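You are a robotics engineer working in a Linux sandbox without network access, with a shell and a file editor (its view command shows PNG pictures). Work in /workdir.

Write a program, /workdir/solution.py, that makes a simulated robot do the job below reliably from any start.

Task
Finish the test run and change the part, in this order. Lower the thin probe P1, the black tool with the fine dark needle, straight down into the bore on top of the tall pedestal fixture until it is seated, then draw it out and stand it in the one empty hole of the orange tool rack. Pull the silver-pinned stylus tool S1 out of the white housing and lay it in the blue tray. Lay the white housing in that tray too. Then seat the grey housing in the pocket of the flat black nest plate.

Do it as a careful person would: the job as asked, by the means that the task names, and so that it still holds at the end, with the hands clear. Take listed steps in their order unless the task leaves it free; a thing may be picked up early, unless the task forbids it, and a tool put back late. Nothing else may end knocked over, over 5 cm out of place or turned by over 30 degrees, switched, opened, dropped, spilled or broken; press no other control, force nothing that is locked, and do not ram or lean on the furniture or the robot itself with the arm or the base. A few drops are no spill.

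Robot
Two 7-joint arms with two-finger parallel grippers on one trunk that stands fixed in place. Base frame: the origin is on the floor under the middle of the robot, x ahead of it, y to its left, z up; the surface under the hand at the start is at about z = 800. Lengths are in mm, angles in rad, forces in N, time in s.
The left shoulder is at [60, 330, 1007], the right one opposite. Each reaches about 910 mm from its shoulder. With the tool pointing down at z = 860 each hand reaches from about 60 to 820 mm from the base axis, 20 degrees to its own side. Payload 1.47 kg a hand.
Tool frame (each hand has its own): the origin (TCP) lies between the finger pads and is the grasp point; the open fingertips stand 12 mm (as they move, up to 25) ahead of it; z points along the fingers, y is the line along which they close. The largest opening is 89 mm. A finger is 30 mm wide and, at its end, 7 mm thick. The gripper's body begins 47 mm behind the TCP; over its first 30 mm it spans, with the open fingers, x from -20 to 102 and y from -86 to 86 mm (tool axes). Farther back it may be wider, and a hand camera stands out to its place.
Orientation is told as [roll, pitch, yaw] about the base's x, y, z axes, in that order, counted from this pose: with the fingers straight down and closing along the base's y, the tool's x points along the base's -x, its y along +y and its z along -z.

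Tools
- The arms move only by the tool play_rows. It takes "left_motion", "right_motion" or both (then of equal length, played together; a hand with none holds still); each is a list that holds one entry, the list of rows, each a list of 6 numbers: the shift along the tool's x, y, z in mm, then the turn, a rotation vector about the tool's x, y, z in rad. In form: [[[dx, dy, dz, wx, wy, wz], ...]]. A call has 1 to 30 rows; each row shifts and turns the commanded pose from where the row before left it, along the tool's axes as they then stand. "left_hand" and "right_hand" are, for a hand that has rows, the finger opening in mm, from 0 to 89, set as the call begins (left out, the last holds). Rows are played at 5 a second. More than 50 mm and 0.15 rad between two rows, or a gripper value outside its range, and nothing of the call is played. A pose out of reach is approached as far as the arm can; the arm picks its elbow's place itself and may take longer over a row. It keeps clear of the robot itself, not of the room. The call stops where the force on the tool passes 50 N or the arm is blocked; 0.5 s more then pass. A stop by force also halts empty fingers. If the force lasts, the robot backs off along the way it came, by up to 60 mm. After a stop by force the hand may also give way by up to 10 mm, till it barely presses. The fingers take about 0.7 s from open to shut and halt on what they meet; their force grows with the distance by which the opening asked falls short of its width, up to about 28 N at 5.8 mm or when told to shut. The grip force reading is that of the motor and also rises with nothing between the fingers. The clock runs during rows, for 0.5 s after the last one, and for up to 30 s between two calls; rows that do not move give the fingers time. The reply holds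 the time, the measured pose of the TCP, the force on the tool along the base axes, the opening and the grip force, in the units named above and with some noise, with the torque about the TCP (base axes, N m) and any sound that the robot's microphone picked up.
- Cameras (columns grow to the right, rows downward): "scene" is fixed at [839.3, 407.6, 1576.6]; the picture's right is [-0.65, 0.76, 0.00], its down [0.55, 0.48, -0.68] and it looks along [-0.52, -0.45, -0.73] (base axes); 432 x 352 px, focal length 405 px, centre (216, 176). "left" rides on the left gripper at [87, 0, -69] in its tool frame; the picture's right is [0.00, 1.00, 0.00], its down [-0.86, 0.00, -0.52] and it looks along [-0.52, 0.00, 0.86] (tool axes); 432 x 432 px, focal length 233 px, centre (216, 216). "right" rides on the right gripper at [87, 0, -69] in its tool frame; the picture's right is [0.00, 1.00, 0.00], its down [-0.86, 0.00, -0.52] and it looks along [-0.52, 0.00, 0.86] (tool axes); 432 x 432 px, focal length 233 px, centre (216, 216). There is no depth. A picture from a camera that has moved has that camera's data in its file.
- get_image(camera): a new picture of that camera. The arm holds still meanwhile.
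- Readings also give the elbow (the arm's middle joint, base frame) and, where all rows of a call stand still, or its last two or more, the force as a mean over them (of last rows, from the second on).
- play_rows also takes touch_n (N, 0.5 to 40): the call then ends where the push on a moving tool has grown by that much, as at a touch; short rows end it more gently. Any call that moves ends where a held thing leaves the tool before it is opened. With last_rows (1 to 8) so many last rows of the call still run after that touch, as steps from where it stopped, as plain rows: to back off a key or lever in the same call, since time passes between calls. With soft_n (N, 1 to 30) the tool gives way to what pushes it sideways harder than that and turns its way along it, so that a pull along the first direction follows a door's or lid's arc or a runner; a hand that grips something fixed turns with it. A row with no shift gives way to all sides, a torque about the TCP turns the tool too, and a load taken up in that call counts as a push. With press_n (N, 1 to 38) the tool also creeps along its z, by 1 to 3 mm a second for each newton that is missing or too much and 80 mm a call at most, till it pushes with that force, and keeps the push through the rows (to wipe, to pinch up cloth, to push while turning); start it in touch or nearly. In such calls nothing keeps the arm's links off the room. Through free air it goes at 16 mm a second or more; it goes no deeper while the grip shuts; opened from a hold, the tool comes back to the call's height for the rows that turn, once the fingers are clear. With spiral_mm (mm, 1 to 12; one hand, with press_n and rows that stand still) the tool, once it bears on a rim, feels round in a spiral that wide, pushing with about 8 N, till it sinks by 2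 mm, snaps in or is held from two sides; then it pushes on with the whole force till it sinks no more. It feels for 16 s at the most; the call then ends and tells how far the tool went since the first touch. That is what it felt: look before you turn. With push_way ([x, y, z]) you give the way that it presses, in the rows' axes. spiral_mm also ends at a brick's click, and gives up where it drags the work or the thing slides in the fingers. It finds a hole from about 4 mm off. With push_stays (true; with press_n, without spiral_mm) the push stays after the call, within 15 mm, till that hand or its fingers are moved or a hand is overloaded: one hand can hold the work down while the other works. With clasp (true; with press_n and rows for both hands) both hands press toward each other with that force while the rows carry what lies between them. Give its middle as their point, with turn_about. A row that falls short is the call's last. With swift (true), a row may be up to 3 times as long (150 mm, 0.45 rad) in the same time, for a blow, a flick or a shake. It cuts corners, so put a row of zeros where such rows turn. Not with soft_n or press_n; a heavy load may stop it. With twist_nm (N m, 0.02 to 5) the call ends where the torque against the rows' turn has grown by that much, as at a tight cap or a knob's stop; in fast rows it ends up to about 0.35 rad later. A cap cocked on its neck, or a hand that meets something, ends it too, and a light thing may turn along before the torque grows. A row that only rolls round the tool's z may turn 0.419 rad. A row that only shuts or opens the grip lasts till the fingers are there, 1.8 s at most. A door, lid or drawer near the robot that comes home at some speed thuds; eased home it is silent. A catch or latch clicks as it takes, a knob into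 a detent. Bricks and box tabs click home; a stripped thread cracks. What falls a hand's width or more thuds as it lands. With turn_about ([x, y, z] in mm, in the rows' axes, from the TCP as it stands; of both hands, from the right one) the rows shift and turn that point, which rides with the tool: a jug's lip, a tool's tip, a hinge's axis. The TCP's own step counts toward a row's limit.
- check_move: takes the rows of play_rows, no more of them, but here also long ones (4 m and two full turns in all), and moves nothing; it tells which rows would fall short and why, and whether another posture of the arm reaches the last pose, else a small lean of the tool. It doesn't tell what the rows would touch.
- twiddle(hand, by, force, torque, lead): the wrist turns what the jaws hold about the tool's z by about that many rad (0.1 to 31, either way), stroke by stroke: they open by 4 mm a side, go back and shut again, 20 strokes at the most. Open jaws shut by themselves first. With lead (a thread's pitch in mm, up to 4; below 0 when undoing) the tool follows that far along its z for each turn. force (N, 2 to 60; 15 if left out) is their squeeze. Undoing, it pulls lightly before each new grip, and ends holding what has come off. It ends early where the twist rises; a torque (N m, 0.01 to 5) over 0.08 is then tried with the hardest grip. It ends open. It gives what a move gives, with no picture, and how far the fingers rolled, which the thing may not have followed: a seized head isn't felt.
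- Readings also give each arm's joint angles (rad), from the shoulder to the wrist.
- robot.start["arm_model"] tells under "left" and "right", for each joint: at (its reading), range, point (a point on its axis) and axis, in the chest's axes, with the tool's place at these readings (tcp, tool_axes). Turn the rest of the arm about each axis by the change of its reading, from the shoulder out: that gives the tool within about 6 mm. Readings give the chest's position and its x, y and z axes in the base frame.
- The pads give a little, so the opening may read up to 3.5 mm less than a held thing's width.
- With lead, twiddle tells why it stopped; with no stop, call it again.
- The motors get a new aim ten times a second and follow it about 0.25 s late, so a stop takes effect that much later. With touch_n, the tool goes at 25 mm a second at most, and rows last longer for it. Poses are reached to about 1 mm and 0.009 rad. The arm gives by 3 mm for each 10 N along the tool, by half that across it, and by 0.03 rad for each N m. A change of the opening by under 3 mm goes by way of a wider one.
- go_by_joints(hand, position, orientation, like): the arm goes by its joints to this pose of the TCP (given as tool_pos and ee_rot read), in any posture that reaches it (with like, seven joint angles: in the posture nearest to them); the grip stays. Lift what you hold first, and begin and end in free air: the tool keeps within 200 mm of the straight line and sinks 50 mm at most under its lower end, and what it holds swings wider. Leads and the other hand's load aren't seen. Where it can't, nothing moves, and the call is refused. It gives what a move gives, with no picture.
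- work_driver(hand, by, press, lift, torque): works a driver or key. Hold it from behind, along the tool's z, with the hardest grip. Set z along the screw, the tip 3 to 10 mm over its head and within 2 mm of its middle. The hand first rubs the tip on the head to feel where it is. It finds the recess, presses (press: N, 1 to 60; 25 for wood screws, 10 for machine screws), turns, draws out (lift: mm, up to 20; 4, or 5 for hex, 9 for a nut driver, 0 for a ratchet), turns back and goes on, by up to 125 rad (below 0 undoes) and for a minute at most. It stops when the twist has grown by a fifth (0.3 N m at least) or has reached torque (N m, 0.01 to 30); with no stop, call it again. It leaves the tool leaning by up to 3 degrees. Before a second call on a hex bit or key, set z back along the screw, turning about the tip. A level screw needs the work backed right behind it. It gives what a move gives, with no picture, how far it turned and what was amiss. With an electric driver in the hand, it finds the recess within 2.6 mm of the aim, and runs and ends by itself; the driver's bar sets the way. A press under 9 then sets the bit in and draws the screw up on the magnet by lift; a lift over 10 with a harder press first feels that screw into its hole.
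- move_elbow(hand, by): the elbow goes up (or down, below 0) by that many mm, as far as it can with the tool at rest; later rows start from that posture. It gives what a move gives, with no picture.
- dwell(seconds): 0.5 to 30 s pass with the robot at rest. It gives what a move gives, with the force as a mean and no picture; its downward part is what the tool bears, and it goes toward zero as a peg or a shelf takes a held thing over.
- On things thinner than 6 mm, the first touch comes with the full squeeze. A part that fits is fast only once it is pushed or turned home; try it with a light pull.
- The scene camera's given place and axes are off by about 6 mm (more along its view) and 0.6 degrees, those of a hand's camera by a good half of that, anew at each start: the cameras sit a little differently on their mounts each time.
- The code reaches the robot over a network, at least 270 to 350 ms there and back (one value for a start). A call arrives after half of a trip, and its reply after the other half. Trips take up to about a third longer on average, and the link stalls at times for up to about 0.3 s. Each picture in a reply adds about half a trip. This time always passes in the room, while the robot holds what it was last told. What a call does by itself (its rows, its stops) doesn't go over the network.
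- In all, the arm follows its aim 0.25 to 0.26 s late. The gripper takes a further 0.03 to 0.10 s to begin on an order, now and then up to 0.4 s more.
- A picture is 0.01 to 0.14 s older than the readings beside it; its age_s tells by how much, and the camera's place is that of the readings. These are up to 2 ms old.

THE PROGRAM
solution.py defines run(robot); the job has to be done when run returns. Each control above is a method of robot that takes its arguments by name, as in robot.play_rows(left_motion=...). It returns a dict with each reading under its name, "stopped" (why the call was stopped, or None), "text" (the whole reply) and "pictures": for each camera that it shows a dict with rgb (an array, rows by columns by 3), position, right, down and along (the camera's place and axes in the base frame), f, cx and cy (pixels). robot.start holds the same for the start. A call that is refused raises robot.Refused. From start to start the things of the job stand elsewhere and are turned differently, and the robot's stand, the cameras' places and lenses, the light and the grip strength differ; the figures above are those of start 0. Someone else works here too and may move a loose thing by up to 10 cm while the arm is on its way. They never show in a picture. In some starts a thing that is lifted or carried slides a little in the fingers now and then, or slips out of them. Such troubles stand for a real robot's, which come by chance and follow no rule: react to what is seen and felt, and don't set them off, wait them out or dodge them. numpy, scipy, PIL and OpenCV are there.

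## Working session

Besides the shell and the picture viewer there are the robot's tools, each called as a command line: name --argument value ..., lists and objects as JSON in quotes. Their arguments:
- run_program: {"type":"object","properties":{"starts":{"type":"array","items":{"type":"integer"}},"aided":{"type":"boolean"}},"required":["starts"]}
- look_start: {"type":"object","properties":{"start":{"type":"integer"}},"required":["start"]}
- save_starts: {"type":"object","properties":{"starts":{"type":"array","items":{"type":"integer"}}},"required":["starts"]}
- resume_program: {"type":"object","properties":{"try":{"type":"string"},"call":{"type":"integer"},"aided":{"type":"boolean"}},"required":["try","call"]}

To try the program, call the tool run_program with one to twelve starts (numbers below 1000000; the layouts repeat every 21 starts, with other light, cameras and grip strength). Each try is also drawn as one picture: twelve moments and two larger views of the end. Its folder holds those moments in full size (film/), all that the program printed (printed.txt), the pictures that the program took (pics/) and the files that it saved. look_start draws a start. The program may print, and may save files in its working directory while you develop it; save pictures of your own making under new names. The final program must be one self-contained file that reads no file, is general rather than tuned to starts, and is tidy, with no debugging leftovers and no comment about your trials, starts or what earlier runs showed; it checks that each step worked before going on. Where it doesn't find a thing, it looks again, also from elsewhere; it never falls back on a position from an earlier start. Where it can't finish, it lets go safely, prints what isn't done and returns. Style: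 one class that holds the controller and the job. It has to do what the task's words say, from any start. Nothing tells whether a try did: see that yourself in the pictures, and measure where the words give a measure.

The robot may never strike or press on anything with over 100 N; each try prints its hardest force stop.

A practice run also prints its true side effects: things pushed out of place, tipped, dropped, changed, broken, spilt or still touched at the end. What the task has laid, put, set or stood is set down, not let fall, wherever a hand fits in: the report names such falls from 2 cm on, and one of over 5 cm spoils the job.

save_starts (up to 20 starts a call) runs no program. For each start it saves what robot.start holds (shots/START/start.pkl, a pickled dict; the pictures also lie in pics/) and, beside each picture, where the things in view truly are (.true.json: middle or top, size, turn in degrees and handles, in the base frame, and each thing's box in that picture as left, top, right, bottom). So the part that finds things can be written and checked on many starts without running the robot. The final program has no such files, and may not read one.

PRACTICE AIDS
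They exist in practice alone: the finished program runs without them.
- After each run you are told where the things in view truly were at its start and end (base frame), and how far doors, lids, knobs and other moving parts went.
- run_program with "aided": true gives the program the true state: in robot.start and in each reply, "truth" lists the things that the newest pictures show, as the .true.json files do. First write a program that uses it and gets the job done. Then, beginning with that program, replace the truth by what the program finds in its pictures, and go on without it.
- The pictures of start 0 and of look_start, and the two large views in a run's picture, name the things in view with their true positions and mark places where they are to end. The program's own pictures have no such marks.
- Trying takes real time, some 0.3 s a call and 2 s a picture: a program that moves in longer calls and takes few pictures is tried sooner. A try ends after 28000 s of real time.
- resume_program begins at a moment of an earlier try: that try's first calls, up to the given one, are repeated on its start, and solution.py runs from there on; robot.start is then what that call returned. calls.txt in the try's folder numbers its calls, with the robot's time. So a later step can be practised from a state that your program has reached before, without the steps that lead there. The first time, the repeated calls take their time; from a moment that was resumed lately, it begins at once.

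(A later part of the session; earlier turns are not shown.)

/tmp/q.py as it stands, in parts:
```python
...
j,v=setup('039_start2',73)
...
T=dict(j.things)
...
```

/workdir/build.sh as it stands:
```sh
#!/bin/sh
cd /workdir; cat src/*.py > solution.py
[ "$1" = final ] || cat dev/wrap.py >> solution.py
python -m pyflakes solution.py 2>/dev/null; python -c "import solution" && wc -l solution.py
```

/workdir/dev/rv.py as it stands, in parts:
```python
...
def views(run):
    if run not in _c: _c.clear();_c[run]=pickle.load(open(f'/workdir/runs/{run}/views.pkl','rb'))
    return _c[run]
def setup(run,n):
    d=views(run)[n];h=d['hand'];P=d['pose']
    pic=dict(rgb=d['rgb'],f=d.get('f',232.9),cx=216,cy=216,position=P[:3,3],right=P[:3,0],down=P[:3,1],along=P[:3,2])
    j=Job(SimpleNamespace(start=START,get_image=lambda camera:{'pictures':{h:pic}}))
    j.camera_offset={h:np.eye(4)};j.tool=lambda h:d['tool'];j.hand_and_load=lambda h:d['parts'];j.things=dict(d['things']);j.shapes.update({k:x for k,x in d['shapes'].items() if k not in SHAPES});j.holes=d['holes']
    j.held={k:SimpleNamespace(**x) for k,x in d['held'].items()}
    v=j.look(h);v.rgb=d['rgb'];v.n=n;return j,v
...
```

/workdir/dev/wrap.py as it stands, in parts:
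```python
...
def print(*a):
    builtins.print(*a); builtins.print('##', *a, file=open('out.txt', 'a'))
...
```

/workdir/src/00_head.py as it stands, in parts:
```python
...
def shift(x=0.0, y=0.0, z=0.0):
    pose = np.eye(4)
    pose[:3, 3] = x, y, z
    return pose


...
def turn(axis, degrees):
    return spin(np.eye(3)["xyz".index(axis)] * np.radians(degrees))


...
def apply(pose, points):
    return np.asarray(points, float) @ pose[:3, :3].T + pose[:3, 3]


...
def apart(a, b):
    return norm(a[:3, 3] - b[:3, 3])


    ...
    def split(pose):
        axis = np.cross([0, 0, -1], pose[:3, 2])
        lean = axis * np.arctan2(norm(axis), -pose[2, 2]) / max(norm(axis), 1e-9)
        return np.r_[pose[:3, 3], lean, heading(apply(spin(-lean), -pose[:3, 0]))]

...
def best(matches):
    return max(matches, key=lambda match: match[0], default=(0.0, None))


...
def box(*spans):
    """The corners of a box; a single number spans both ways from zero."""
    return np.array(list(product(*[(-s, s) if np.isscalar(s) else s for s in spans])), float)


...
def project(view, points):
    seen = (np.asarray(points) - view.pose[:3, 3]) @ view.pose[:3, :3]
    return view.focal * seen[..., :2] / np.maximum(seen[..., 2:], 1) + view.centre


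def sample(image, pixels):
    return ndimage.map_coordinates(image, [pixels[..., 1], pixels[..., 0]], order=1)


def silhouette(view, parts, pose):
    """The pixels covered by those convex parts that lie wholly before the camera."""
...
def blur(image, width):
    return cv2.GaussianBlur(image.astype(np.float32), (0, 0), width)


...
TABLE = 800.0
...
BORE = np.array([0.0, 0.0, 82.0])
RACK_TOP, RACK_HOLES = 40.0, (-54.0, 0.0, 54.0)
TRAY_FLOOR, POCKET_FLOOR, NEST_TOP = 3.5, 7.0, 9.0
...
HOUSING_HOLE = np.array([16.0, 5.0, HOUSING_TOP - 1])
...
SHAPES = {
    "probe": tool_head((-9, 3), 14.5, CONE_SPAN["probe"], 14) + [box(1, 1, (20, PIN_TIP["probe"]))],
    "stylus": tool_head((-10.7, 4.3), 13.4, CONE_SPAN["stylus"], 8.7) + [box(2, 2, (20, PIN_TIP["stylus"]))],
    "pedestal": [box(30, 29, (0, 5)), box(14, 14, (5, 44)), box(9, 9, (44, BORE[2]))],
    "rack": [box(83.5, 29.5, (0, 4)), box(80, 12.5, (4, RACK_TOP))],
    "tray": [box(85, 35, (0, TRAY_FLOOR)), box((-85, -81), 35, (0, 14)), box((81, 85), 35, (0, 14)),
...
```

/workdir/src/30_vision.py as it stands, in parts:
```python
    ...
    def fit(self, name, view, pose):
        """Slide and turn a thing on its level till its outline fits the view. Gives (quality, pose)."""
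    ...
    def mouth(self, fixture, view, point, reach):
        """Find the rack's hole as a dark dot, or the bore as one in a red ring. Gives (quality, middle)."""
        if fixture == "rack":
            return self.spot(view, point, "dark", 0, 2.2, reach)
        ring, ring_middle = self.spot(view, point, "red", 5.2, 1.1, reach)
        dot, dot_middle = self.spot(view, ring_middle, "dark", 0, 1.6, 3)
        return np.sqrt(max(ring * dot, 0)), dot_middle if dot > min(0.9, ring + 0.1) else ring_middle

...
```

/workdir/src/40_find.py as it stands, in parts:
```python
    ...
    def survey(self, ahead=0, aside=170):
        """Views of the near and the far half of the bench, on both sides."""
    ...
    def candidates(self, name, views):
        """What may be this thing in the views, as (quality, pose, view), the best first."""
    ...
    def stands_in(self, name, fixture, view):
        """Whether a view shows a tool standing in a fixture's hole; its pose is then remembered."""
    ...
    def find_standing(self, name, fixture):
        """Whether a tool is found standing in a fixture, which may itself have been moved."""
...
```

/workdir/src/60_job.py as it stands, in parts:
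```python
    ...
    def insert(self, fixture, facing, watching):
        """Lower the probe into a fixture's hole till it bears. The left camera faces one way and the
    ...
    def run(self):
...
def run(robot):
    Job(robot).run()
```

```bash
cd /workdir && cat > dev/t26.py <<'E'
import rv
from rv import *
from multiprocessing import Pool
def one(run):
    V=[setup(run,n) for n in range(4)]; j=V[0][0]; V=[v for _,v in V]; j.things={}
    o=[]
    for q,p,v in j.candidates('white housing',V):
        p=j.fit('white housing',v,shift(z=7)@p)[1]
        W=p[0,3]>670 and abs(p[1,3]+77)<60 and q>.6
        face=silhouette(v,SHAPES['white housing'],p)>0
        whole=silhouette(v,SHAPES['nest'],shift(z=-7)@p)>0
        L=v.tones['light']
        seat=shift(*HOUSING_HOLE)@shift(z=46)@turn('y',180)
        sq=max(j.fit('stylus',w,p@turn('z',e)@seat@turn('z',y))[0] for w in V for e in (0,180) for y in range(0,180,18))
        o.append((W,q,np.median(L[face]),np.quantile(L[whole&~face],.3),L[whole].std(),sq))
    return o
runs=[os.path.basename(p) for p in sorted(glob.glob('/workdir/runs/04[123]_*')+glob.glob('/workdir/runs/035_*'))]
A=np.array(sum(Pool(4).map(one,runs),[]))
for k,n in enumerate('q light rim std stylus'.split()):
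    w=np.sort(A[A[:,0]>0,k+1]);x=np.sort(A[(A[:,0]==0)&(A[:,1]>.6),k+1]);print(n,'W',w[:4],w[-3:],'x',x[:3],x[-4:])
E
cd dev; OMP_NUM_THREADS=1 python t26.py
```

```text
q W [0.94 0.94 0.96 0.96] [1. 1. 1.] x [0.61 0.62 0.85] [1. 1. 1. 1.]
light W [1.43 1.5  1.5  1.5 ] [1.66 1.66 1.68] x [1.22 1.23 1.23] [1.31 1.45 1.59 1.7 ]
rim W [0.16 0.16 0.22 0.24] [0.46 0.47 0.49] x [0.66 0.66 0.66] [0.87 0.87 0.94 1.14]
std W [0.41 0.43 0.46 0.47] [0.58 0.6  0.62] x [0.18 0.2  0.22] [0.29 0.3  0.34 0.39]
stylus W [0.99 1.   1.   1.  ] [1. 1. 1.] x [0.   0.22 0.22] [0.62 0.63 0.66 0.67]
```

```bash
cd /workdir && python - <<'E'
import sys
sys.path.insert(0,'dev'); from ed import sub
sub('''        nested = []
        for quality, pose, view in self.candidates("white housing", views):
            pose = self.fit("white housing", view, shift(z=POCKET_FLOOR) @ pose)[1]
            nested.append((quality * self.fit("nest", view, shift(z=-POCKET_FLOOR) @ pose)[0], pose))
        quality, pose = best(nested)
        if quality < 0.4:
            raise RuntimeError("the white housing is not seen in the nest plate")
        self.things.update({"white housing": pose, "nest": pose @ shift(z=-POCKET_FLOOR)})
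        if not self.find_standing("stylus", "white housing"):
            raise RuntimeError("the stylus is not seen in the white housing")
''','''        if not (self.find_nest(views) or self.find_nest(self.survey(90, 300))):
            raise RuntimeError("the white housing with the stylus in it is not found")
''')
sub('''    def find(self, name):
''','''    def find_nest(self, views):
        """Whether the views lead to the nest plate, which holds the white housing with the stylus in it."""
        for _, guess, view in self.candidates("white housing", views):
            _, pose = self.fit("white housing", view, shift(z=TABLE + POCKET_FLOOR - guess[2, 3]) @ guess)
            self.things["white housing"] = pose
            if any(self.stands_in("stylus", "white housing", other) for other in views):
                self.things["nest"] = pose @ shift(z=-POCKET_FLOOR)
                return self.find_standing("stylus", "white housing")
        return False

    def find(self, name):
''')
E
./build.sh; awk 'length>120' src/*.py
cat > dev/t27.py <<'E'
import rv
from rv import *
from multiprocessing import Pool
def one(run):
    V=[setup(run,n) for n in range(4)]; j=V[0][0]; V=[v for _,v in V]; T=views(run)[17]['things']; j.things={'pedestal':T['pedestal']}
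    j.find_standing=lambda *a:True
    ok=j.find_nest(V)
    return '%s %s %.0f'%(run[9:],ok,apart(j.things['nest'],T['nest']))
runs=[os.path.basename(p) for p in sorted(glob.glob('/workdir/runs/04[123]_*')+glob.glob('/workdir/runs/035_*'))]
print(*Pool(4).map(one,runs),sep='; ')
E
cd dev; OMP_NUM_THREADS=1 python t27.py
```

```text
1380 solution.pymultiprocessing.pool.RemoteTraceback: 
"""
Traceback (most recent call last):
  File "/workdir/dev/t27.py", line 8, in one
    return '%s %s %.0f'%(run[9:],ok,apart(j.things['nest'],T['nest']))
                                                           ~^^^^^^^^
KeyError: 'nest'
"""

The above exception was the direct cause of the following exception:

Traceback (most recent call last):
  File "/workdir/dev/t27.py", line 10, in <module>
    print(*Pool(4).map(one,runs),sep='; ')
           ~~~~~~~~~~~^^^^^^^^^^
KeyError: 'nest'
```

```bash
cd /workdir/dev; sed -i "s/T=views(run)\[17\]\['things'\]/T=[d['things'] for d in views(run) if 'tray' in d['things'] and 'nest' in d['things']][0]/" t27.py; OMP_NUM_THREADS=1 python t27.py
```

```text
100 True 4; 101 True 1; 102 True 1; 103 True 1; 104 True 0; 105 True 5; 106 True 5; 107 True 9; 108 True 5; 109 True 4; 110 True 2; 111 True 4; 101 True 3; 109 True 4; 112 True 3; 113 True 6; 200 True 6; 201 True 8; 202 True 6; 203 True 6; 204 True 2; 205 True 1; 206 True 6; 207 True 2; 208 True 4; 209 True 2; 210 True 5; 211 True 15; 212 True 3; 213 True 6; 214 True 2; 215 True 2; 216 True 6; 217 True 3; 218 True 2; 219 True 11; 220 True 6; 221 True 6; 222 True 7; 223 True 5; 224 True 4; 225 True 5; 226 True 6; 227 True 3
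```

```bash
cd /workdir/dev; cat > t28.py <<'E'
import rv
from rv import *
from multiprocessing import Pool
def one(run):
    V=[setup(run,n) for n in range(4)]; j=V[0][0]; V=[v for _,v in V]
    T=[d['things'] for d in views(run) if all(k in d['things'] for k in ('probe','grey housing','rack','stylus'))][0]; j.things={}
    def split(c,name): 
        return max([q for q,p in c if apart(p,T[name])<20],default=0),max([q for q,p in c if apart(p,T[name])>=20],default=0)
    o=[*split([(q*j.mouth('pedestal',v,apply(p,BORE),8)[0],p) for q,p,v in j.candidates('pedestal',V)],'pedestal')]
    q,p,v=j.candidates('rack',V)[0]
    d=sorted(sample(blur(v.tones["dark"], 1.2), project(v, apply(p, box((x - 9, x + 9), 0, (65,))))).mean() for x in RACK_HOLES)
    o+=[d[1],d[0]]
    return o
runs=[os.path.basename(p) for p in sorted(glob.glob('/workdir/runs/04[123]_*')+glob.glob('/workdir/runs/035_*'))]
A=np.array(Pool(4).map(one,runs))
for k,n in enumerate(['pedestal','rack hole']): print(n,np.sort(A[:,2*k])[:5],np.sort(A[:,2*k+1])[-5:],np.sort(A[:,2*k]-A[:,2*k+1])[:4])
E
OMP_NUM_THREADS=1 python t28.py; cd ..; for n in "grey housing" probe tray "key fixture"; do echo $n; for r in runs/04[123]_*; do grep -m1 "candidates($n" $r/out.txt | sed -E 's/.*-> //; s/<[^>]*> view[0-9]+//g; s/[][]//g; s/ +/,/g' | cut -d, -f1,2; done | tr '\n' ' '; echo; done
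```

```text
pedestal [0.   0.56 0.57 0.6  0.62] [0.3  0.3  0.31 0.34 0.36] [-0.22  0.34  0.36  0.36]
rack hole [0.78 0.79 0.79 0.79 0.8 ] [-0.03 -0.02 -0.02 -0.01  0.  ] [0.81 0.83 0.83 0.84]
grey housing
1.00,0.72 1.00,0.68 1.00,0.72 1.00,0.69 1.00,0.67 1.00,0.72 1.00,0.65 1.00,0.74 1.00,0.67 1.00,0.70 0.99,0.69 0.99,0.71 1.00,0.88 1.00,0.73 1.00,0.69 1.00,0.61 1.00,0.60 1.00,0.67 1.00,0.69 1.00,0.86 1.00,0.68 1.00,0.69 1.00,0.66 1.00,0.69 1.00,0.70 1.00,0.72 1.00,0.78 1.00,0.69 1.00,0.71 1.00,0.66 1.00,0.71 1.00,0.67 
probe
0.89, 0.81,0.46 0.85, 0.94,0.60 0.94, 0.79, 0.92,0.58 0.81,0.46 0.92,0.59 0.76, 0.85, 0.94,0.66 0.79,0.67 0.78,0.50 0.95,0.60 0.92,0.59 0.95,0.58 0.95,0.58 0.81,0.50 0.89, 0.92, 0.80, 0.95,0.57 0.92, 0.91,0.59 0.72,0.58 0.83, 0.92,0.59 0.88, 0.93,0.57 0.91, 0.98,0.49 
tray
0.99,0.63 0.99, 0.97, 0.99, 1.00,0.45 0.98, 1.00, 1.00,0.45 1.00, 1.00, 1.00,0.52 1.00, 1.00, 1.00, 1.00,0.61 0.99,0.64 1.00, 1.00,0.67 1.00, 1.00, 1.00,0.59 1.00, 1.00, 0.99, 1.00, 1.00,0.46 1.00, 1.00, 1.00, 1.00, 1.00,0.45 1.00, 
key fixture
0.92,0.64 0.91,0.73 0.95,0.60 0.86,0.62 0.97,0.67 0.94,0.84 0.87,0.62 0.95,0.74 0.87,0.61 0.96,0.69 0.95,0.60 0.88,0.67 0.87,0.68 0.97,0.78 0.97,0.58 0.92,0.60 0.91,0.67 0.85,0.60 0.99,0.68 0.89,0.73 0.95,0.63 0.97,0.71 0.89,0.58 0.94,0.69 0.96,0.62 0.94,0.74 0.99,0.62 0.88,0.67 0.97,0.67 0.88,0.63 0.98,0.71 0.96,0.59 
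```

```bash
cd /workdir; for r in runs/04[123]_* runs/035_*; do grep -q "find(pedestal" $r/out.txt && { echo $r; sed -n 4,12p $r/out.txt | cut -c1-200; }; done; grep -h -m1 "candidates(grey" runs/04[123]_*/out.txt | grep "\[0\.[78][6-9]" | cut -c1-200; grep -h -m1 "candidates(pedestal" runs/04[123]_*/out.txt runs/035_*/out.txt | sed -E 's/.*-> //; s/ 800.0[^>]*> view[0-9]+//g; s/[][]//g' | sort | head -8
```

```text
runs/042_start212
  29 candidates(pedestal [view0 view1]) -> [[0.88 <697.4 144.7 800.0|x89.7 z0 t180.0> view1] [0.62 <750.6 336.4 800.0|x85.9 z0 t180.0> view3]] 
  29 find(pedestal)
   29 survey()
   62 survey -> [view4 view5] 
   62 candidates(pedestal [view4 view5]) -> [[0.88 <697.0 143.9 800.0|x-0.3 z0 t180.0> view5] [0.63 <750.0 335.3 800.0|x83.4 z0 t180.0> view7]] 
   68 candidates(pedestal [view8]) -> [[0.95 <694.4 140.0 800.0|x89.7 z0 t180.0> view8]] 
  101 calibrate left -> None [-1.  -1.  -1.3] zoom 0.991
  142 calibrate right -> None [ 0.6 -1.3  0.4] zoom 1.004
  142 candidates(white housing [view0 view1]) -> [[1.00 <738.2 -25.5 800.0|x89.6 z0 t180.0> view0] [1.00 <252.5 163.2 800.0|x134.1 z0 t180.0> view2]] 
  120 candidates(grey housing [view0 view1]) -> [[1.00 <257.3 -212.3 800.0|x21.6 z0 t180.0> view0] [0.88 <849.5 381.6 800.0|x94.5 z0 t180.0> view2]] 
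  114 candidates(grey housing [view0 view1]) -> [[1.00 <259.2 -182.5 800.0|x8.6 z0 t180.0> view0] [0.86 <841.2 376.8 800.0|x94.5 z0 t180.0> view2]] 
  121 candidates(grey housing [view0 view1]) -> [[1.00 <273.7 26.0 800.0|x14.4 z0 t180.0> view0] [0.78 <406.4 -170.3 803.5|x90.0 z0 t180.0> view2]] 
0.88 <647.2 92.7 0.66 <703.4 295.3 
0.88 <692.8 140.4 0.63 <747.5 336.4 
0.88 <694.6 96.8 0.61 <750.2 295.5 
0.88 <697.4 144.7 0.62 <750.6 336.4 
0.89 <695.9 88.5 0.64 <748.2 282.5 
0.89 <703.5 89.5 0.66 <751.6 297.2 
0.90 <645.3 97.9 0.63 <703.5 289.9 
0.90 <645.7 89.0 0.60 <702.0 292.8 
```

run_program --starts '[228,229,230,231,232,233,234,235,236,237,238,239]'

```text
start 228: the program ran to its end; ended at 515 s after 281 calls; force stops 0; side effects: none; picture: runs/044_start228/film.png
truly, at the start (base frame, mm): thin probe tool middle [597.0, 67.0, 810.0], turned -164.0 degrees; pedestal fixture bore top [647.0, 141.0, 850.0], turned -90.0 degrees; left tool rack hole top [400.0, 304.0, 804.0], turned -90.0 degrees; stylus tool middle [689.0, -44.0, 843.0], turned -84.0 degrees; blue parts tray top [400.0, -130.0, 803.0], turned -90.0 degrees; reader housing middle [684.0, -28.0, 814.0], turned -90.0 degrees; reader housing middle [198.0, 93.0, 807.0], turned 32.0 degrees; nest plate pocket top [684.0, -28.0, 807.0], turned -90.0 degrees; stylus tool middle [400.0, 196.0, 838.0], turned -90.0 degrees; thick probe tool middle [400.0, 249.0, 837.0], turned -90.0 degrees; tool rack middle [400.0, 250.0, 820.0], turned -90.0 degrees; parts tray middle [400.0, -130.0, 807.0], turned -90.0 degrees; pedestal fixture middle [647.0, 141.0, 841.0], turned -90.0 degrees
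truly, at the end (base frame, mm): thin probe tool middle [401.0, 303.0, 837.0], turned -44.0 degrees; pedestal fixture bore top [646.0, 142.0, 850.0], turned -90.0 degrees; left tool rack hole top [400.0, 304.0, 804.0], turned -90.0 degrees; stylus tool middle [401.0, -169.0, 814.0], turned 180.0 degrees; blue parts tray top [400.0, -129.0, 803.0], turned -90.0 degrees; reader housing middle [400.0, -92.0, 811.0], turned -90.0 degrees; reader housing middle [685.0, -28.0, 814.0], turned 90.0 degrees; nest plate pocket top [684.0, -28.0, 807.0], turned -90.0 degrees; thick probe tool middle [400.0, 249.0, 837.0], turned -90.0 degrees; memory card middle [268.0, -540.0, 820.0], turned -90.0 degrees; memory card middle [240.0, -540.0, 820.0], turned -90.0 degrees; memory card middle [212.0, -540.0, 820.0], turned -90.0 degrees; card stand middle [240.0, -540.0, 807.0], turned -90.0 degrees; tool rack middle [400.0, 250.0, 820.0], turned -90.0 degrees; stylus tool middle [400.0, 196.0, 838.0], turned -90.0 degrees; first block dowel pin middle [290.0, -650.0, 825.0], slid to 0.0 (shut 0.0, open 12.0)
truly, parts that move: slotted core turns from 0 (shut) to 90 (open) degrees: 0 at the start, 0 to 0 on the way, 0 at the end; scale power key slides from 0 (shut) to 1 (open) mm: -0 at the start, -0 to -0 on the way, -0 at the end; first block dowel pin slides from 0 (shut) to 12 (open) mm: 0 at the start, 0 to 0 on the way, 0 at the end
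The job is done.

start 229: the program ran to its end; ended at 480 s after 268 calls; force stops 0; side effects: none; picture: runs/044_start229/film.png
truly, at the start (base frame, mm): thin probe tool middle [647.0, -33.0, 810.0], turned -164.0 degrees; pedestal fixture bore top [697.0, 41.0, 850.0], turned -90.0 degrees; left tool rack hole top [450.0, 204.0, 804.0], turned -90.0 degrees; stylus tool middle [739.0, -144.0, 843.0], turned -84.0 degrees; blue parts tray top [450.0, -230.0, 803.0], turned -90.0 degrees; reader housing middle [734.0, -128.0, 814.0], turned -90.0 degrees; reader housing middle [255.0, -213.0, 807.0], turned -158.0 degrees; nest plate pocket top [734.0, -128.0, 807.0], turned -90.0 degrees; stylus tool middle [450.0, 96.0, 838.0], turned -90.0 degrees; thick probe tool middle [450.0, 149.0, 837.0], turned -90.0 degrees; tool rack middle [450.0, 150.0, 820.0], turned -90.0 degrees; parts tray middle [450.0, -230.0, 807.0], turned -90.0 degrees; pedestal fixture middle [697.0, 41.0, 841.0], turned -90.0 degrees
truly, at the end (base frame, mm): thin probe tool middle [451.0, 203.0, 837.0], turned -44.0 degrees; pedestal fixture bore top [697.0, 40.0, 850.0], turned -90.0 degrees; left tool rack hole top [450.0, 204.0, 804.0], turned -90.0 degrees; stylus tool middle [450.0, -274.0, 814.0], turned -179.0 degrees; blue parts tray top [450.0, -230.0, 803.0], turned -90.0 degrees; reader housing middle [451.0, -193.0, 811.0], turned -90.0 degrees; reader housing middle [734.0, -127.0, 814.0], turned -91.0 degrees; nest plate pocket top [734.0, -128.0, 807.0], turned -90.0 degrees; memory card middle [318.0, -640.0, 820.0], turned -90.0 degrees; memory card middle [290.0, -640.0, 820.0], turned -90.0 degrees; memory card middle [262.0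, -640.0, 820.0], turned -90.0 degrees; card stand middle [290.0, -640.0, 807.0], turned -90.0 degrees; parts tray middle [450.0, -230.0, 807.0], turned -90.0 degrees; thick probe tool middle [450.0, 149.0, 837.0], turned -90.0 degrees; check weight middle [310.0, 710.0, 835.0], turned -90.0 degrees; hex peg middle [460.0, 715.0, 834.0], turned -90.0 degrees
truly, parts that move: slotted core turns from 0 (shut) to 90 (open) degrees: 0 at the start, 0 to 0 on the way, 0 at the end
The job is done.

start 230: the program ran to its end; ended at 714 s after 397 calls; force stops 0; side effects: none; picture: runs/044_start230/film.png
truly, at the start (base frame, mm): thin probe tool middle [597.0, -33.0, 810.0], turned -164.0 degrees; pedestal fixture bore top [647.0, 41.0, 850.0], turned -90.0 degrees; left tool rack hole top [400.0, 204.0, 804.0], turned -90.0 degrees; stylus tool middle [689.0, -144.0, 843.0], turned -84.0 degrees; blue parts tray top [400.0, -230.0, 803.0], turned -90.0 degrees; reader housing middle [684.0, -128.0, 814.0], turned -90.0 degrees; reader housing middle [428.0, -90.0, 807.0], turned -161.0 degrees; nest plate pocket top [684.0, -128.0, 807.0], turned -90.0 degrees; stylus tool middle [400.0, 96.0, 838.0], turned -90.0 degrees; thick probe tool middle [400.0, 149.0, 837.0], turned -90.0 degrees; tool rack middle [400.0, 150.0, 820.0], turned -90.0 degrees; parts tray middle [400.0, -230.0, 807.0], turned -90.0 degrees; pedestal fixture middle [647.0, 41.0, 841.0], turned -90.0 degrees; nest plate middle [684.0, -128.0, 805.0], turned -90.0 degrees; key tool middle [700.0, 244.0, 850.0], turned -90.0 degrees; rotary fixture middle [700.0, 234.0, 820.0], turned -90.0 degrees
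truly, at the end (base frame, mm): thin probe tool middle [400.0, 205.0, 837.0], turned -45.0 degrees; pedestal fixture bore top [646.0, 41.0, 850.0], turned -90.0 degrees; left tool rack hole top [400.0, 204.0, 804.0], turned -90.0 degrees; stylus tool middle [400.0, -271.0, 814.0], turned -180.0 degrees; blue parts tray top [400.0, -230.0, 803.0], turned -90.0 degrees; reader housing middle [400.0, -193.0, 811.0], turned -90.0 degrees; reader housing middle [681.0, -128.0, 814.0], turned -89.0 degrees; nest plate pocket top [682.0, -127.0, 807.0], turned -90.0 degrees; memory card middle [268.0, -640.0, 820.0], turned -90.0 degrees; parts tray middle [400.0, -230.0, 807.0], turned -90.0 degrees; memory card middle [240.0, -640.0, 820.0], turned -90.0 degrees; memory card middle [212.0, -640.0, 820.0], turned -90.0 degrees; card stand middle [240.0, -640.0, 807.0], turned -90.0 degrees; thick probe tool middle [400.0, 149.0, 837.0], turned -90.0 degrees; tool rack middle [400.0, 150.0, 820.0], turned -90.0 degrees; stylus tool middle [400.0, 96.0, 838.0], turned -90.0 degrees
truly, parts that move: slotted core turns from 0 (shut) to 90 (open) degrees: 0 at the start, 0 to 0 on the way, 0 at the end
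While laying stylus S1 in the tray: the stylus slipped out of the fingers
While laying stylus S1 in the tray: the stylus is not in the right hand
While laying the white housing in the tray: the white housing slipped out of the fingers
The job is done.

start 231: the program ran to its end; ended at 480 s after 281 calls; force stops 0; side effects: none; picture: runs/044_start231/film.png
truly, at the start (base frame, mm): thin probe tool middle [597.0, 17.0, 810.0], turned -164.0 degrees; pedestal fixture bore top [647.0, 91.0, 850.0], turned -90.0 degrees; left tool rack hole top [400.0, 254.0, 804.0], turned -90.0 degrees; stylus tool middle [689.0, -94.0, 843.0], turned -84.0 degrees; blue parts tray top [400.0, -180.0, 803.0], turned -90.0 degrees; reader housing middle [684.0, -78.0, 814.0], turned -90.0 degrees; reader housing middle [299.0, 135.0, 807.0], turned 172.0 degrees; nest plate pocket top [684.0, -78.0, 807.0], turned -90.0 degrees; stylus tool middle [400.0, 146.0, 838.0], turned -90.0 degrees; thick probe tool middle [400.0, 199.0, 837.0], turned -90.0 degrees; parts tray middle [400.0, -180.0, 807.0], turned -90.0 degrees; tool rack middle [400.0, 200.0, 820.0], turned -90.0 degrees; pedestal fixture middle [647.0, 91.0, 841.0], turned -90.0 degrees; nest plate middle [684.0, -78.0, 805.0], turned -90.0 degrees
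truly, at the end (base frame, mm): thin probe tool middle [400.0, 253.0, 837.0], turned -45.0 degrees; pedestal fixture bore top [646.0, 92.0, 850.0], turned -90.0 degrees; left tool rack hole top [400.0, 254.0, 804.0], turned -90.0 degrees; stylus tool middle [401.0, -223.0, 814.0], turned 180.0 degrees; blue parts tray top [400.0, -180.0, 803.0], turned -90.0 degrees; reader housing middle [401.0, -143.0, 811.0], turned -90.0 degrees; reader housing middle [686.0, -78.0, 814.0], turned 90.0 degrees; nest plate pocket top [685.0, -78.0, 807.0], turned -90.0 degrees; memory card middle [268.0, -590.0, 820.0], turned -90.0 degrees; memory card middle [240.0, -590.0, 820.0], turned -90.0 degrees; thick probe tool middle [400.0, 199.0, 837.0], turned -90.0 degrees; memory card middle [212.0, -590.0, 820.0], turned -90.0 degrees; card stand middle [240.0, -590.0, 807.0], turned -90.0 degrees; tool rack middle [400.0, 200.0, 820.0], turned -90.0 degrees; stylus tool middle [400.0, 146.0, 838.0], turned -90.0 degrees; first block dowel pin middle [290.0, -700.0, 825.0], slid to 0.0 (shut 0.0, open 12.0)
truly, parts that move: slotted core turns from 0 (shut) to 90 (open) degrees: 0 at the start, 0 to 0 on the way, 0 at the end; scale power key slides from 0 (shut) to 1 (open) mm: -0 at the start, -0 to -0 on the way, -0 at the end; first block dowel pin slides from 0 (shut) to 12 (open) mm: 0 at the start, 0 to 0 on the way, 0 at the end
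The job is done.

start 232: the program ran to its end; ended at 490 s after 276 calls; force stops 0; side effects: none; picture: runs/044_start232/film.png
truly, at the start (base frame, mm): thin probe tool middle [647.0, 17.0, 810.0], turned -164.0 degrees; pedestal fixture bore top [697.0, 91.0, 850.0], turned -90.0 degrees; left tool rack hole top [450.0, 254.0, 804.0], turned -90.0 degrees; stylus tool middle [739.0, -94.0, 843.0], turned -84.0 degrees; blue parts tray top [450.0, -180.0, 803.0], turned -90.0 degrees; reader housing middle [734.0, -77.0, 814.0], turned -90.0 degrees; reader housing middle [350.0, 183.0, 807.0], turned -148.0 degrees; nest plate pocket top [734.0, -77.0, 807.0], turned -90.0 degrees; thick probe tool middle [450.0, 199.0, 837.0], turned -90.0 degrees; stylus tool middle [450.0, 146.0, 838.0], turned -90.0 degrees; tool rack middle [450.0, 200.0, 820.0], turned -90.0 degrees; parts tray middle [450.0, -180.0, 807.0], turned -90.0 degrees; pedestal fixture middle [697.0, 91.0, 841.0], turned -90.0 degrees; key tool middle [750.0, 294.0, 850.0], turned -90.0 degrees; rotary fixture middle [750.0, 284.0, 820.0], turned -90.0 degrees
truly, at the end (base frame, mm): thin probe tool middle [451.0, 254.0, 837.0], turned -45.0 degrees; pedestal fixture bore top [697.0, 92.0, 850.0], turned -90.0 degrees; left tool rack hole top [450.0, 254.0, 804.0], turned -90.0 degrees; stylus tool middle [450.0, -224.0, 814.0], turned 180.0 degrees; blue parts tray top [450.0, -180.0, 803.0], turned -90.0 degrees; reader housing middle [449.0, -142.0, 811.0], turned -90.0 degrees; reader housing middle [735.0, -77.0, 814.0], turned -90.0 degrees; nest plate pocket top [734.0, -77.0, 807.0], turned -90.0 degrees; memory card middle [318.0, -590.0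, 820.0], turned -90.0 degrees; memory card middle [290.0, -590.0, 820.0], turned -90.0 degrees; memory card middle [262.0, -590.0, 820.0], turned -90.0 degrees; card stand middle [290.0, -590.0, 807.0], turned -90.0 degrees; thick probe tool middle [450.0, 199.0, 837.0], turned -90.0 degrees; tool rack middle [450.0, 200.0, 820.0], turned -90.0 degrees; first block dowel pin middle [340.0, -700.0, 825.0], slid to 0.0 (shut 0.0, open 12.0); stylus tool middle [450.0, 146.0, 838.0], turned -90.0 degrees
truly, parts that move: slotted core turns from 0 (shut) to 90 (open) degrees: 0 at the start, 0 to 0 on the way, 0 at the end; first block dowel pin slides from 0 (shut) to 12 (open) mm: 0 at the start, 0 to 0 on the way, 0 at the end
The job is done.

start 233: the program ran to its end; ended at 494 s after 271 calls; force stops 0; side effects: none; picture: runs/044_start233/film.png
truly, at the start (base frame, mm): thin probe tool middle [647.0, 67.0, 810.0], turned -164.0 degrees; pedestal fixture bore top [697.0, 141.0, 850.0], turned -90.0 degrees; left tool rack hole top [450.0, 304.0, 804.0], turned -90.0 degrees; stylus tool middle [739.0, -44.0, 843.0], turned -84.0 degrees; blue parts tray top [450.0, -130.0, 803.0], turned -90.0 degrees; reader housing middle [734.0, -27.0, 814.0], turned -90.0 degrees; reader housing middle [254.0, 164.0, 807.0], turned 134.0 degrees; nest plate pocket top [734.0, -27.0, 807.0], turned -90.0 degrees; parts tray middle [450.0, -130.0, 807.0], turned -90.0 degrees; stylus tool middle [450.0, 196.0, 838.0], turned -90.0 degrees; thick probe tool middle [450.0, 249.0, 837.0], turned -90.0 degrees; tool rack middle [450.0, 250.0, 820.0], turned -90.0 degrees
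truly, at the end (base frame, mm): thin probe tool middle [450.0, 305.0, 837.0], turned -45.0 degrees; pedestal fixture bore top [696.0, 142.0, 850.0], turned -90.0 degrees; left tool rack hole top [449.0, 304.0, 804.0], turned -90.0 degrees; stylus tool middle [450.0, -174.0, 814.0], turned 180.0 degrees; blue parts tray top [450.0, -130.0, 803.0], turned -90.0 degrees; reader housing middle [450.0, -92.0, 811.0], turned -90.0 degrees; reader housing middle [735.0, -27.0, 814.0], turned 90.0 degrees; nest plate pocket top [734.0, -27.0, 807.0], turned -90.0 degrees; memory card middle [318.0, -540.0, 820.0], turned -90.0 degrees; memory card middle [290.0, -540.0, 820.0], turned -90.0 degrees; memory card middle [262.0, -540.0, 820.0], turned -90.0 degrees; card stand middle [290.0, -540.0, 807.0], turned -90.0 degrees; thick probe tool middle [450.0, 249.0, 837.0], turned -90.0 degrees; tool rack middle [450.0, 250.0, 820.0], turned -90.0 degrees; first block dowel pin middle [340.0, -650.0, 825.0], slid to 0.0 (shut 0.0, open 12.0); stylus tool middle [450.0, 196.0, 838.0], turned -90.0 degrees
truly, parts that move: slotted core turns from 0 (shut) to 90 (open) degrees: 0 at the start, 0 to 0 on the way, 0 at the end; first block dowel pin slides from 0 (shut) to 12 (open) mm: 0 at the start, 0 to 0 on the way, 0 at the end
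The job is done.

start 234: the program ran to its end; ended at 492 s after 278 calls; force stops 0; side effects: none; picture: runs/044_start234/film.png
truly, at the start (base frame, mm): thin probe tool middle [647.0, 17.0, 810.0], turned -164.0 degrees; pedestal fixture bore top [697.0, 91.0, 850.0], turned -90.0 degrees; left tool rack hole top [450.0, 254.0, 804.0], turned -90.0 degrees; stylus tool middle [739.0, -94.0, 843.0], turned -84.0 degrees; blue parts tray top [450.0, -180.0, 803.0], turned -90.0 degrees; reader housing middle [734.0, -78.0, 814.0], turned -90.0 degrees; reader housing middle [352.0, -53.0, 807.0], turned -114.0 degrees; nest plate pocket top [734.0, -78.0, 807.0], turned -90.0 degrees; stylus tool middle [450.0, 146.0, 838.0], turned -90.0 degrees; thick probe tool middle [450.0, 199.0, 837.0], turned -90.0 degrees; parts tray middle [450.0, -180.0, 807.0], turned -90.0 degrees; tool rack middle [450.0, 200.0, 820.0], turned -90.0 degrees
truly, at the end (base frame, mm): thin probe tool middle [450.0, 254.0, 837.0], turned -44.0 degrees; pedestal fixture bore top [698.0, 91.0, 850.0], turned -90.0 degrees; left tool rack hole top [450.0, 254.0, 804.0], turned -90.0 degrees; stylus tool middle [449.0, -224.0, 814.0], turned -179.0 degrees; blue parts tray top [450.0, -180.0, 803.0], turned -90.0 degrees; reader housing middle [449.0, -144.0, 811.0], turned -90.0 degrees; reader housing middle [734.0, -78.0, 814.0], turned -90.0 degrees; nest plate pocket top [734.0, -78.0, 807.0], turned -90.0 degrees; memory card middle [318.0, -590.0, 820.0], turned -90.0 degrees; memory card middle [290.0, -590.0, 820.0], turned -90.0 degrees; memory card middle [262.0, -590.0, 820.0], turned -90.0 degrees; card stand middle [290.0, -590.0,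 807.0], turned -90.0 degrees; thick probe tool middle [450.0, 199.0, 837.0], turned -90.0 degrees; tool rack middle [450.0, 200.0, 820.0], turned -90.0 degrees; first block dowel pin middle [340.0, -700.0, 825.0], slid to 0.0 (shut 0.0, open 12.0); stylus tool middle [450.0, 146.0, 838.0], turned -90.0 degrees
truly, parts that move: slotted core turns from 0 (shut) to 90 (open) degrees: 0 at the start, 0 to 0 on the way, 0 at the end; first block dowel pin slides from 0 (shut) to 12 (open) mm: 0 at the start, 0 to 0 on the way, 0 at the end
The job is done.

start 235: the program ran to its end; ended at 627 s after 371 calls; force stops 0; side effects: none; picture: runs/044_start235/film.png
truly, at the start (base frame, mm): thin probe tool middle [597.0, -33.0, 810.0], turned -164.0 degrees; pedestal fixture bore top [647.0, 41.0, 850.0], turned -90.0 degrees; left tool rack hole top [400.0, 204.0, 804.0], turned -90.0 degrees; stylus tool middle [689.0, -144.0, 843.0], turned -84.0 degrees; blue parts tray top [400.0, -230.0, 803.0], turned -90.0 degrees; reader housing middle [684.0, -127.0, 814.0], turned -90.0 degrees; reader housing middle [261.0, 45.0, 807.0], turned -135.0 degrees; nest plate pocket top [684.0, -127.0, 807.0], turned -90.0 degrees; thick probe tool middle [400.0, 149.0, 837.0], turned -90.0 degrees; stylus tool middle [400.0, 96.0, 838.0], turned -90.0 degrees; tool rack middle [400.0, 150.0, 820.0], turned -90.0 degrees; parts tray middle [400.0, -230.0, 807.0], turned -90.0 degrees; pedestal fixture middle [647.0, 41.0, 841.0], turned -90.0 degrees
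truly, at the end (base frame, mm): thin probe tool middle [399.0, 205.0, 837.0], turned -45.0 degrees; pedestal fixture bore top [646.0, 41.0, 850.0], turned -90.0 degrees; left tool rack hole top [400.0, 204.0, 804.0], turned -90.0 degrees; stylus tool middle [400.0, -270.0, 814.0], turned -179.0 degrees; blue parts tray top [400.0, -230.0, 803.0], turned -90.0 degrees; reader housing middle [400.0, -192.0, 811.0], turned -90.0 degrees; reader housing middle [685.0, -126.0, 814.0], turned -90.0 degrees; nest plate pocket top [684.0, -127.0, 807.0], turned -90.0 degrees; memory card middle [268.0, -640.0, 820.0], turned -90.0 degrees; parts tray middle [400.0, -230.0, 807.0], turned -90.0 degrees; memory card middle [240.0, -640.0, 820.0], turned -90.0 degrees; memory card middle [212.0, -640.0, 820.0], turned -90.0 degrees; card stand middle [240.0, -640.0, 807.0], turned -90.0 degrees; thick probe tool middle [400.0, 149.0, 837.0], turned -90.0 degrees; hex peg middle [410.0, 715.0, 834.0], turned -90.0 degrees; check weight middle [260.0, 710.0, 835.0], turned -90.0 degrees
truly, parts that move: slotted core turns from 0 (shut) to 90 (open) degrees: 0 at the start, 0 to 0 on the way, 0 at the end
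While laying stylus S1 in the tray: the stylus slipped out of the fingers
While laying stylus S1 in the tray: the stylus is not in the right hand
While laying the white housing in the tray: the white housing slipped out of the fingers
The job is done.

start 236: the program ran to its end; ended at 685 s after 389 calls; force stops 0; side effects: none; picture: runs/044_start236/film.png
truly, at the start (base frame, mm): thin probe tool middle [647.0, -33.0, 810.0], turned -164.0 degrees; pedestal fixture bore top [697.0, 41.0, 850.0], turned -90.0 degrees; left tool rack hole top [450.0, 204.0, 804.0], turned -90.0 degrees; stylus tool middle [739.0, -144.0, 843.0], turned -84.0 degrees; blue parts tray top [450.0, -230.0, 803.0], turned -90.0 degrees; reader housing middle [734.0, -128.0, 814.0], turned -90.0 degrees; reader housing middle [259.0, -182.0, 807.0], turned 9.0 degrees; nest plate pocket top [734.0, -128.0, 807.0], turned -90.0 degrees; stylus tool middle [450.0, 96.0, 838.0], turned -90.0 degrees; thick probe tool middle [450.0, 149.0, 837.0], turned -90.0 degrees; parts tray middle [450.0, -230.0, 807.0], turned -90.0 degrees; tool rack middle [450.0, 150.0, 820.0], turned -90.0 degrees; pedestal fixture middle [697.0, 41.0, 841.0], turned -90.0 degrees
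truly, at the end (base frame, mm): thin probe tool middle [450.0, 204.0, 837.0], turned 135.0 degrees; pedestal fixture bore top [697.0, 42.0, 850.0], turned -90.0 degrees; left tool rack hole top [450.0, 204.0, 804.0], turned -90.0 degrees; stylus tool middle [450.0, -272.0, 814.0], turned -180.0 degrees; blue parts tray top [449.0, -230.0, 803.0], turned -90.0 degrees; reader housing middle [449.0, -192.0, 811.0], turned -90.0 degrees; reader housing middle [735.0, -127.0, 814.0], turned 89.0 degrees; nest plate pocket top [734.0, -127.0, 807.0], turned -90.0 degrees; memory card middle [318.0, -640.0, 820.0], turned -90.0 degrees; memory card middle [290.0, -640.0, 820.0], turned -90.0 degrees; memory card middle [262.0, -640.0, 820.0], turned -90.0 degrees; card stand middle [290.0, -640.0, 807.0], turned -90.0 degrees; parts tray middle [449.0, -230.0, 807.0], turned -90.0 degrees; thick probe tool middle [450.0, 149.0, 837.0], turned -90.0 degrees; check weight middle [310.0, 710.0, 835.0], turned -90.0 degrees; hex peg middle [460.0, 715.0, 834.0], turned -90.0 degrees
truly, parts that move: slotted core turns from 0 (shut) to 90 (open) degrees: 0 at the start, 0 to 0 on the way, 0 at the end
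While seating probe P1 in the pedestal's bore: the probe slipped out of the fingers
While seating probe P1 in the pedestal's bore: the probe slipped out of the fingers
While laying the white housing in the tray: the white housing slipped out of the fingers
The job is done.

start 237: the program ran to its end; ended at 477 s after 274 calls; force stops 0; side effects: none; picture: runs/044_start237/film.png
truly, at the start (base frame, mm): thin probe tool middle [597.0, 17.0, 810.0], turned -164.0 degrees; pedestal fixture bore top [647.0, 91.0, 850.0], turned -90.0 degrees; left tool rack hole top [400.0, 254.0, 804.0], turned -90.0 degrees; stylus tool middle [689.0, -94.0, 843.0], turned -84.0 degrees; blue parts tray top [400.0, -180.0, 803.0], turned -90.0 degrees; reader housing middle [684.0, -77.0, 814.0], turned -90.0 degrees; reader housing middle [265.0, 218.0, 807.0], turned 46.0 degrees; nest plate pocket top [684.0, -77.0, 807.0], turned -90.0 degrees; stylus tool middle [400.0, 146.0, 838.0], turned -90.0 degrees; thick probe tool middle [400.0, 199.0, 837.0], turned -90.0 degrees; parts tray middle [400.0, -180.0, 807.0], turned -90.0 degrees; tool rack middle [400.0, 200.0, 820.0], turned -90.0 degrees
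truly, at the end (base frame, mm): thin probe tool middle [400.0, 253.0, 837.0], turned -45.0 degrees; pedestal fixture bore top [647.0, 91.0, 850.0], turned -90.0 degrees; left tool rack hole top [400.0, 254.0, 804.0], turned -90.0 degrees; stylus tool middle [400.0, -223.0, 814.0], turned -179.0 degrees; blue parts tray top [400.0, -180.0, 803.0], turned -90.0 degrees; reader housing middle [401.0, -142.0, 811.0], turned -90.0 degrees; reader housing middle [684.0, -77.0, 814.0], turned 90.0 degrees; nest plate pocket top [684.0, -77.0, 807.0], turned -90.0 degrees; memory card middle [268.0, -590.0, 820.0], turned -90.0 degrees; memory card middle [240.0, -590.0, 820.0], turned -90.0 degrees; thick probe tool middle [400.0, 199.0, 837.0], turned -90.0 degrees; memory card middle [212.0, -590.0, 820.0], turned -90.0 degrees; card stand middle [240.0, -590.0, 807.0], turned -90.0 degrees; tool rack middle [400.0, 200.0, 820.0], turned -90.0 degrees; stylus tool middle [400.0, 146.0, 838.0], turned -90.0 degrees; first block dowel pin middle [290.0, -700.0, 825.0], slid to 0.0 (shut 0.0, open 12.0)
truly, parts that move: slotted core turns from 0 (shut) to 90 (open) degrees: 0 at the start, 0 to 0 on the way, 0 at the end; first block dowel pin slides from 0 (shut) to 12 (open) mm: 0 at the start, 0 to 0 on the way, 0 at the end
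The job is done.

start 238: the program ran to its end; ended at 555 s after 330 calls; force stops 0; side effects: none; picture: runs/044_start238/film.png
truly, at the start (base frame, mm): thin probe tool middle [597.0, -33.0, 810.0], turned -164.0 degrees; pedestal fixture bore top [647.0, 41.0, 850.0], turned -90.0 degrees; left tool rack hole top [400.0, 204.0, 804.0], turned -90.0 degrees; stylus tool middle [689.0, -144.0, 843.0], turned -84.0 degrees; blue parts tray top [400.0, -230.0, 803.0], turned -90.0 degrees; reader housing middle [684.0, -128.0, 814.0], turned -90.0 degrees; reader housing middle [219.0, 82.0, 807.0], turned 7.0 degrees; nest plate pocket top [684.0, -128.0, 807.0], turned -90.0 degrees; stylus tool middle [400.0, 96.0, 838.0], turned -90.0 degrees; thick probe tool middle [400.0, 149.0, 837.0], turned -90.0 degrees; parts tray middle [400.0, -230.0, 807.0], turned -90.0 degrees; tool rack middle [400.0, 150.0, 820.0], turned -90.0 degrees; pedestal fixture middle [647.0, 41.0, 841.0], turned -90.0 degrees
truly, at the end (base frame, mm): thin probe tool middle [400.0, 203.0, 837.0], turned -45.0 degrees; pedestal fixture bore top [647.0, 41.0, 850.0], turned -90.0 degrees; left tool rack hole top [400.0, 204.0, 804.0], turned -90.0 degrees; stylus tool middle [400.0, -188.0, 814.0], turned 0.0 degrees; blue parts tray top [400.0, -230.0, 803.0], turned -90.0 degrees; reader housing middle [400.0, -267.0, 811.0], turned -90.0 degrees; reader housing middle [684.0, -127.0, 814.0], turned 90.0 degrees; nest plate pocket top [684.0, -128.0, 807.0], turned -90.0 degrees; memory card middle [268.0, -640.0, 820.0], turned -90.0 degrees; parts tray middle [400.0, -230.0, 807.0], turned -90.0 degrees; memory card middle [240.0, -640.0,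 820.0], turned -90.0 degrees; memory card middle [212.0, -640.0, 820.0], turned -90.0 degrees; card stand middle [240.0, -640.0, 807.0], turned -90.0 degrees; thick probe tool middle [400.0, 149.0, 837.0], turned -90.0 degrees; tool rack middle [400.0, 150.0, 820.0], turned -90.0 degrees; stylus tool middle [400.0, 96.0, 838.0], turned -90.0 degrees
truly, parts that move: slotted core turns from 0 (shut) to 90 (open) degrees: 0 at the start, 0 to 0 on the way, 0 at the end
While laying the white housing in the tray: the white housing slipped out of the fingers
While seating the grey housing in the nest plate: the grey housing slipped out of the fingers
The job is done.

start 239: the program ran to its end; ended at 1352 s after 741 calls; force stops 0; side effects: none; picture: runs/044_start239/film.png
truly, at the start (base frame, mm): thin probe tool middle [597.0, 67.0, 810.0], turned -164.0 degrees; pedestal fixture bore top [647.0, 141.0, 850.0], turned -90.0 degrees; left tool rack hole top [400.0, 304.0, 804.0], turned -90.0 degrees; stylus tool middle [689.0, -44.0, 843.0], turned -84.0 degrees; blue parts tray top [400.0, -130.0, 803.0], turned -90.0 degrees; reader housing middle [684.0, -28.0, 814.0], turned -90.0 degrees; reader housing middle [421.0, 61.0, 807.0], turned -154.0 degrees; nest plate pocket top [684.0, -28.0, 807.0], turned -90.0 degrees; parts tray middle [400.0, -130.0, 807.0], turned -90.0 degrees; stylus tool middle [400.0, 196.0, 838.0], turned -90.0 degrees; thick probe tool middle [400.0, 249.0, 837.0], turned -90.0 degrees; tool rack middle [400.0, 250.0, 820.0], turned -90.0 degrees; nest plate middle [684.0, -28.0, 805.0], turned -90.0 degrees; pedestal fixture middle [647.0, 141.0, 841.0], turned -90.0 degrees
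truly, at the end (base frame, mm): thin probe tool middle [400.0, 305.0, 837.0], turned -45.0 degrees; pedestal fixture bore top [647.0, 143.0, 850.0], turned -90.0 degrees; left tool rack hole top [400.0, 304.0, 804.0], turned -90.0 degrees; stylus tool middle [403.0, -172.0, 814.0], turned 177.0 degrees; blue parts tray top [400.0, -128.0, 803.0], turned -90.0 degrees; reader housing middle [399.0, -91.0, 811.0], turned -90.0 degrees; reader housing middle [684.0, -28.0, 814.0], turned -90.0 degrees; nest plate pocket top [684.0, -28.0, 807.0], turned -90.0 degrees; memory card middle [268.0, -540.0, 820.0], turned -90.0 degrees; thick probe tool middle [400.0, 249.0, 837.0], turned -90.0 degrees; memory card middle [240.0, -540.0, 820.0], turned -90.0 degrees; memory card middle [212.0, -540.0, 820.0], turned -90.0 degrees; card stand middle [240.0, -540.0, 807.0], turned -90.0 degrees; tool rack middle [400.0, 250.0, 820.0], turned -90.0 degrees; stylus tool middle [400.0, 196.0, 838.0], turned -90.0 degrees; first block dowel pin middle [290.0, -650.0, 825.0], slid to 0.0 (shut 0.0, open 12.0)
truly, parts that move: slotted core turns from 0 (shut) to 90 (open) degrees: 0 at the start, 0 to 0 on the way, 0 at the end; tester power key slides from 0 (shut) to 2 (open) mm: -0 at the start, -0 to -0 on the way, -0 at the end; tester anvil slides from 0 (shut) to 5 (open) mm: -0 at the start, -0 to -0 on the way, -0 at the end; clear key slides from 0 (shut) to 2 (open) mm: -0 at the start, -0 to -0 on the way, -0 at the end; tare key slides from 0 (shut) to 1 (open) mm: -0 at the start, -0 to -0 on the way, -0 at the end; first block dowel pin slides from 0 (shut) to 12 (open) mm: 0 at the start, 0 to 0 on the way, 0 at the end
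While seating probe P1 in the pedestal's bore: the probe slipped out of the fingers
While seating probe P1 in the pedestal's bore: the probe's needle is not seen
While seating probe P1 in the pedestal's bore: the probe's needle is not seen
While seating probe P1 in the pedestal's bore: the probe slipped out of the fingers
While seating probe P1 in the pedestal's bore: no grip fits the probe
While seating probe P1 in the pedestal's bore: the probe slipped out of the fingers
While seating the grey housing in the nest plate: the grey housing slipped out of the fingers
The job is done.
```

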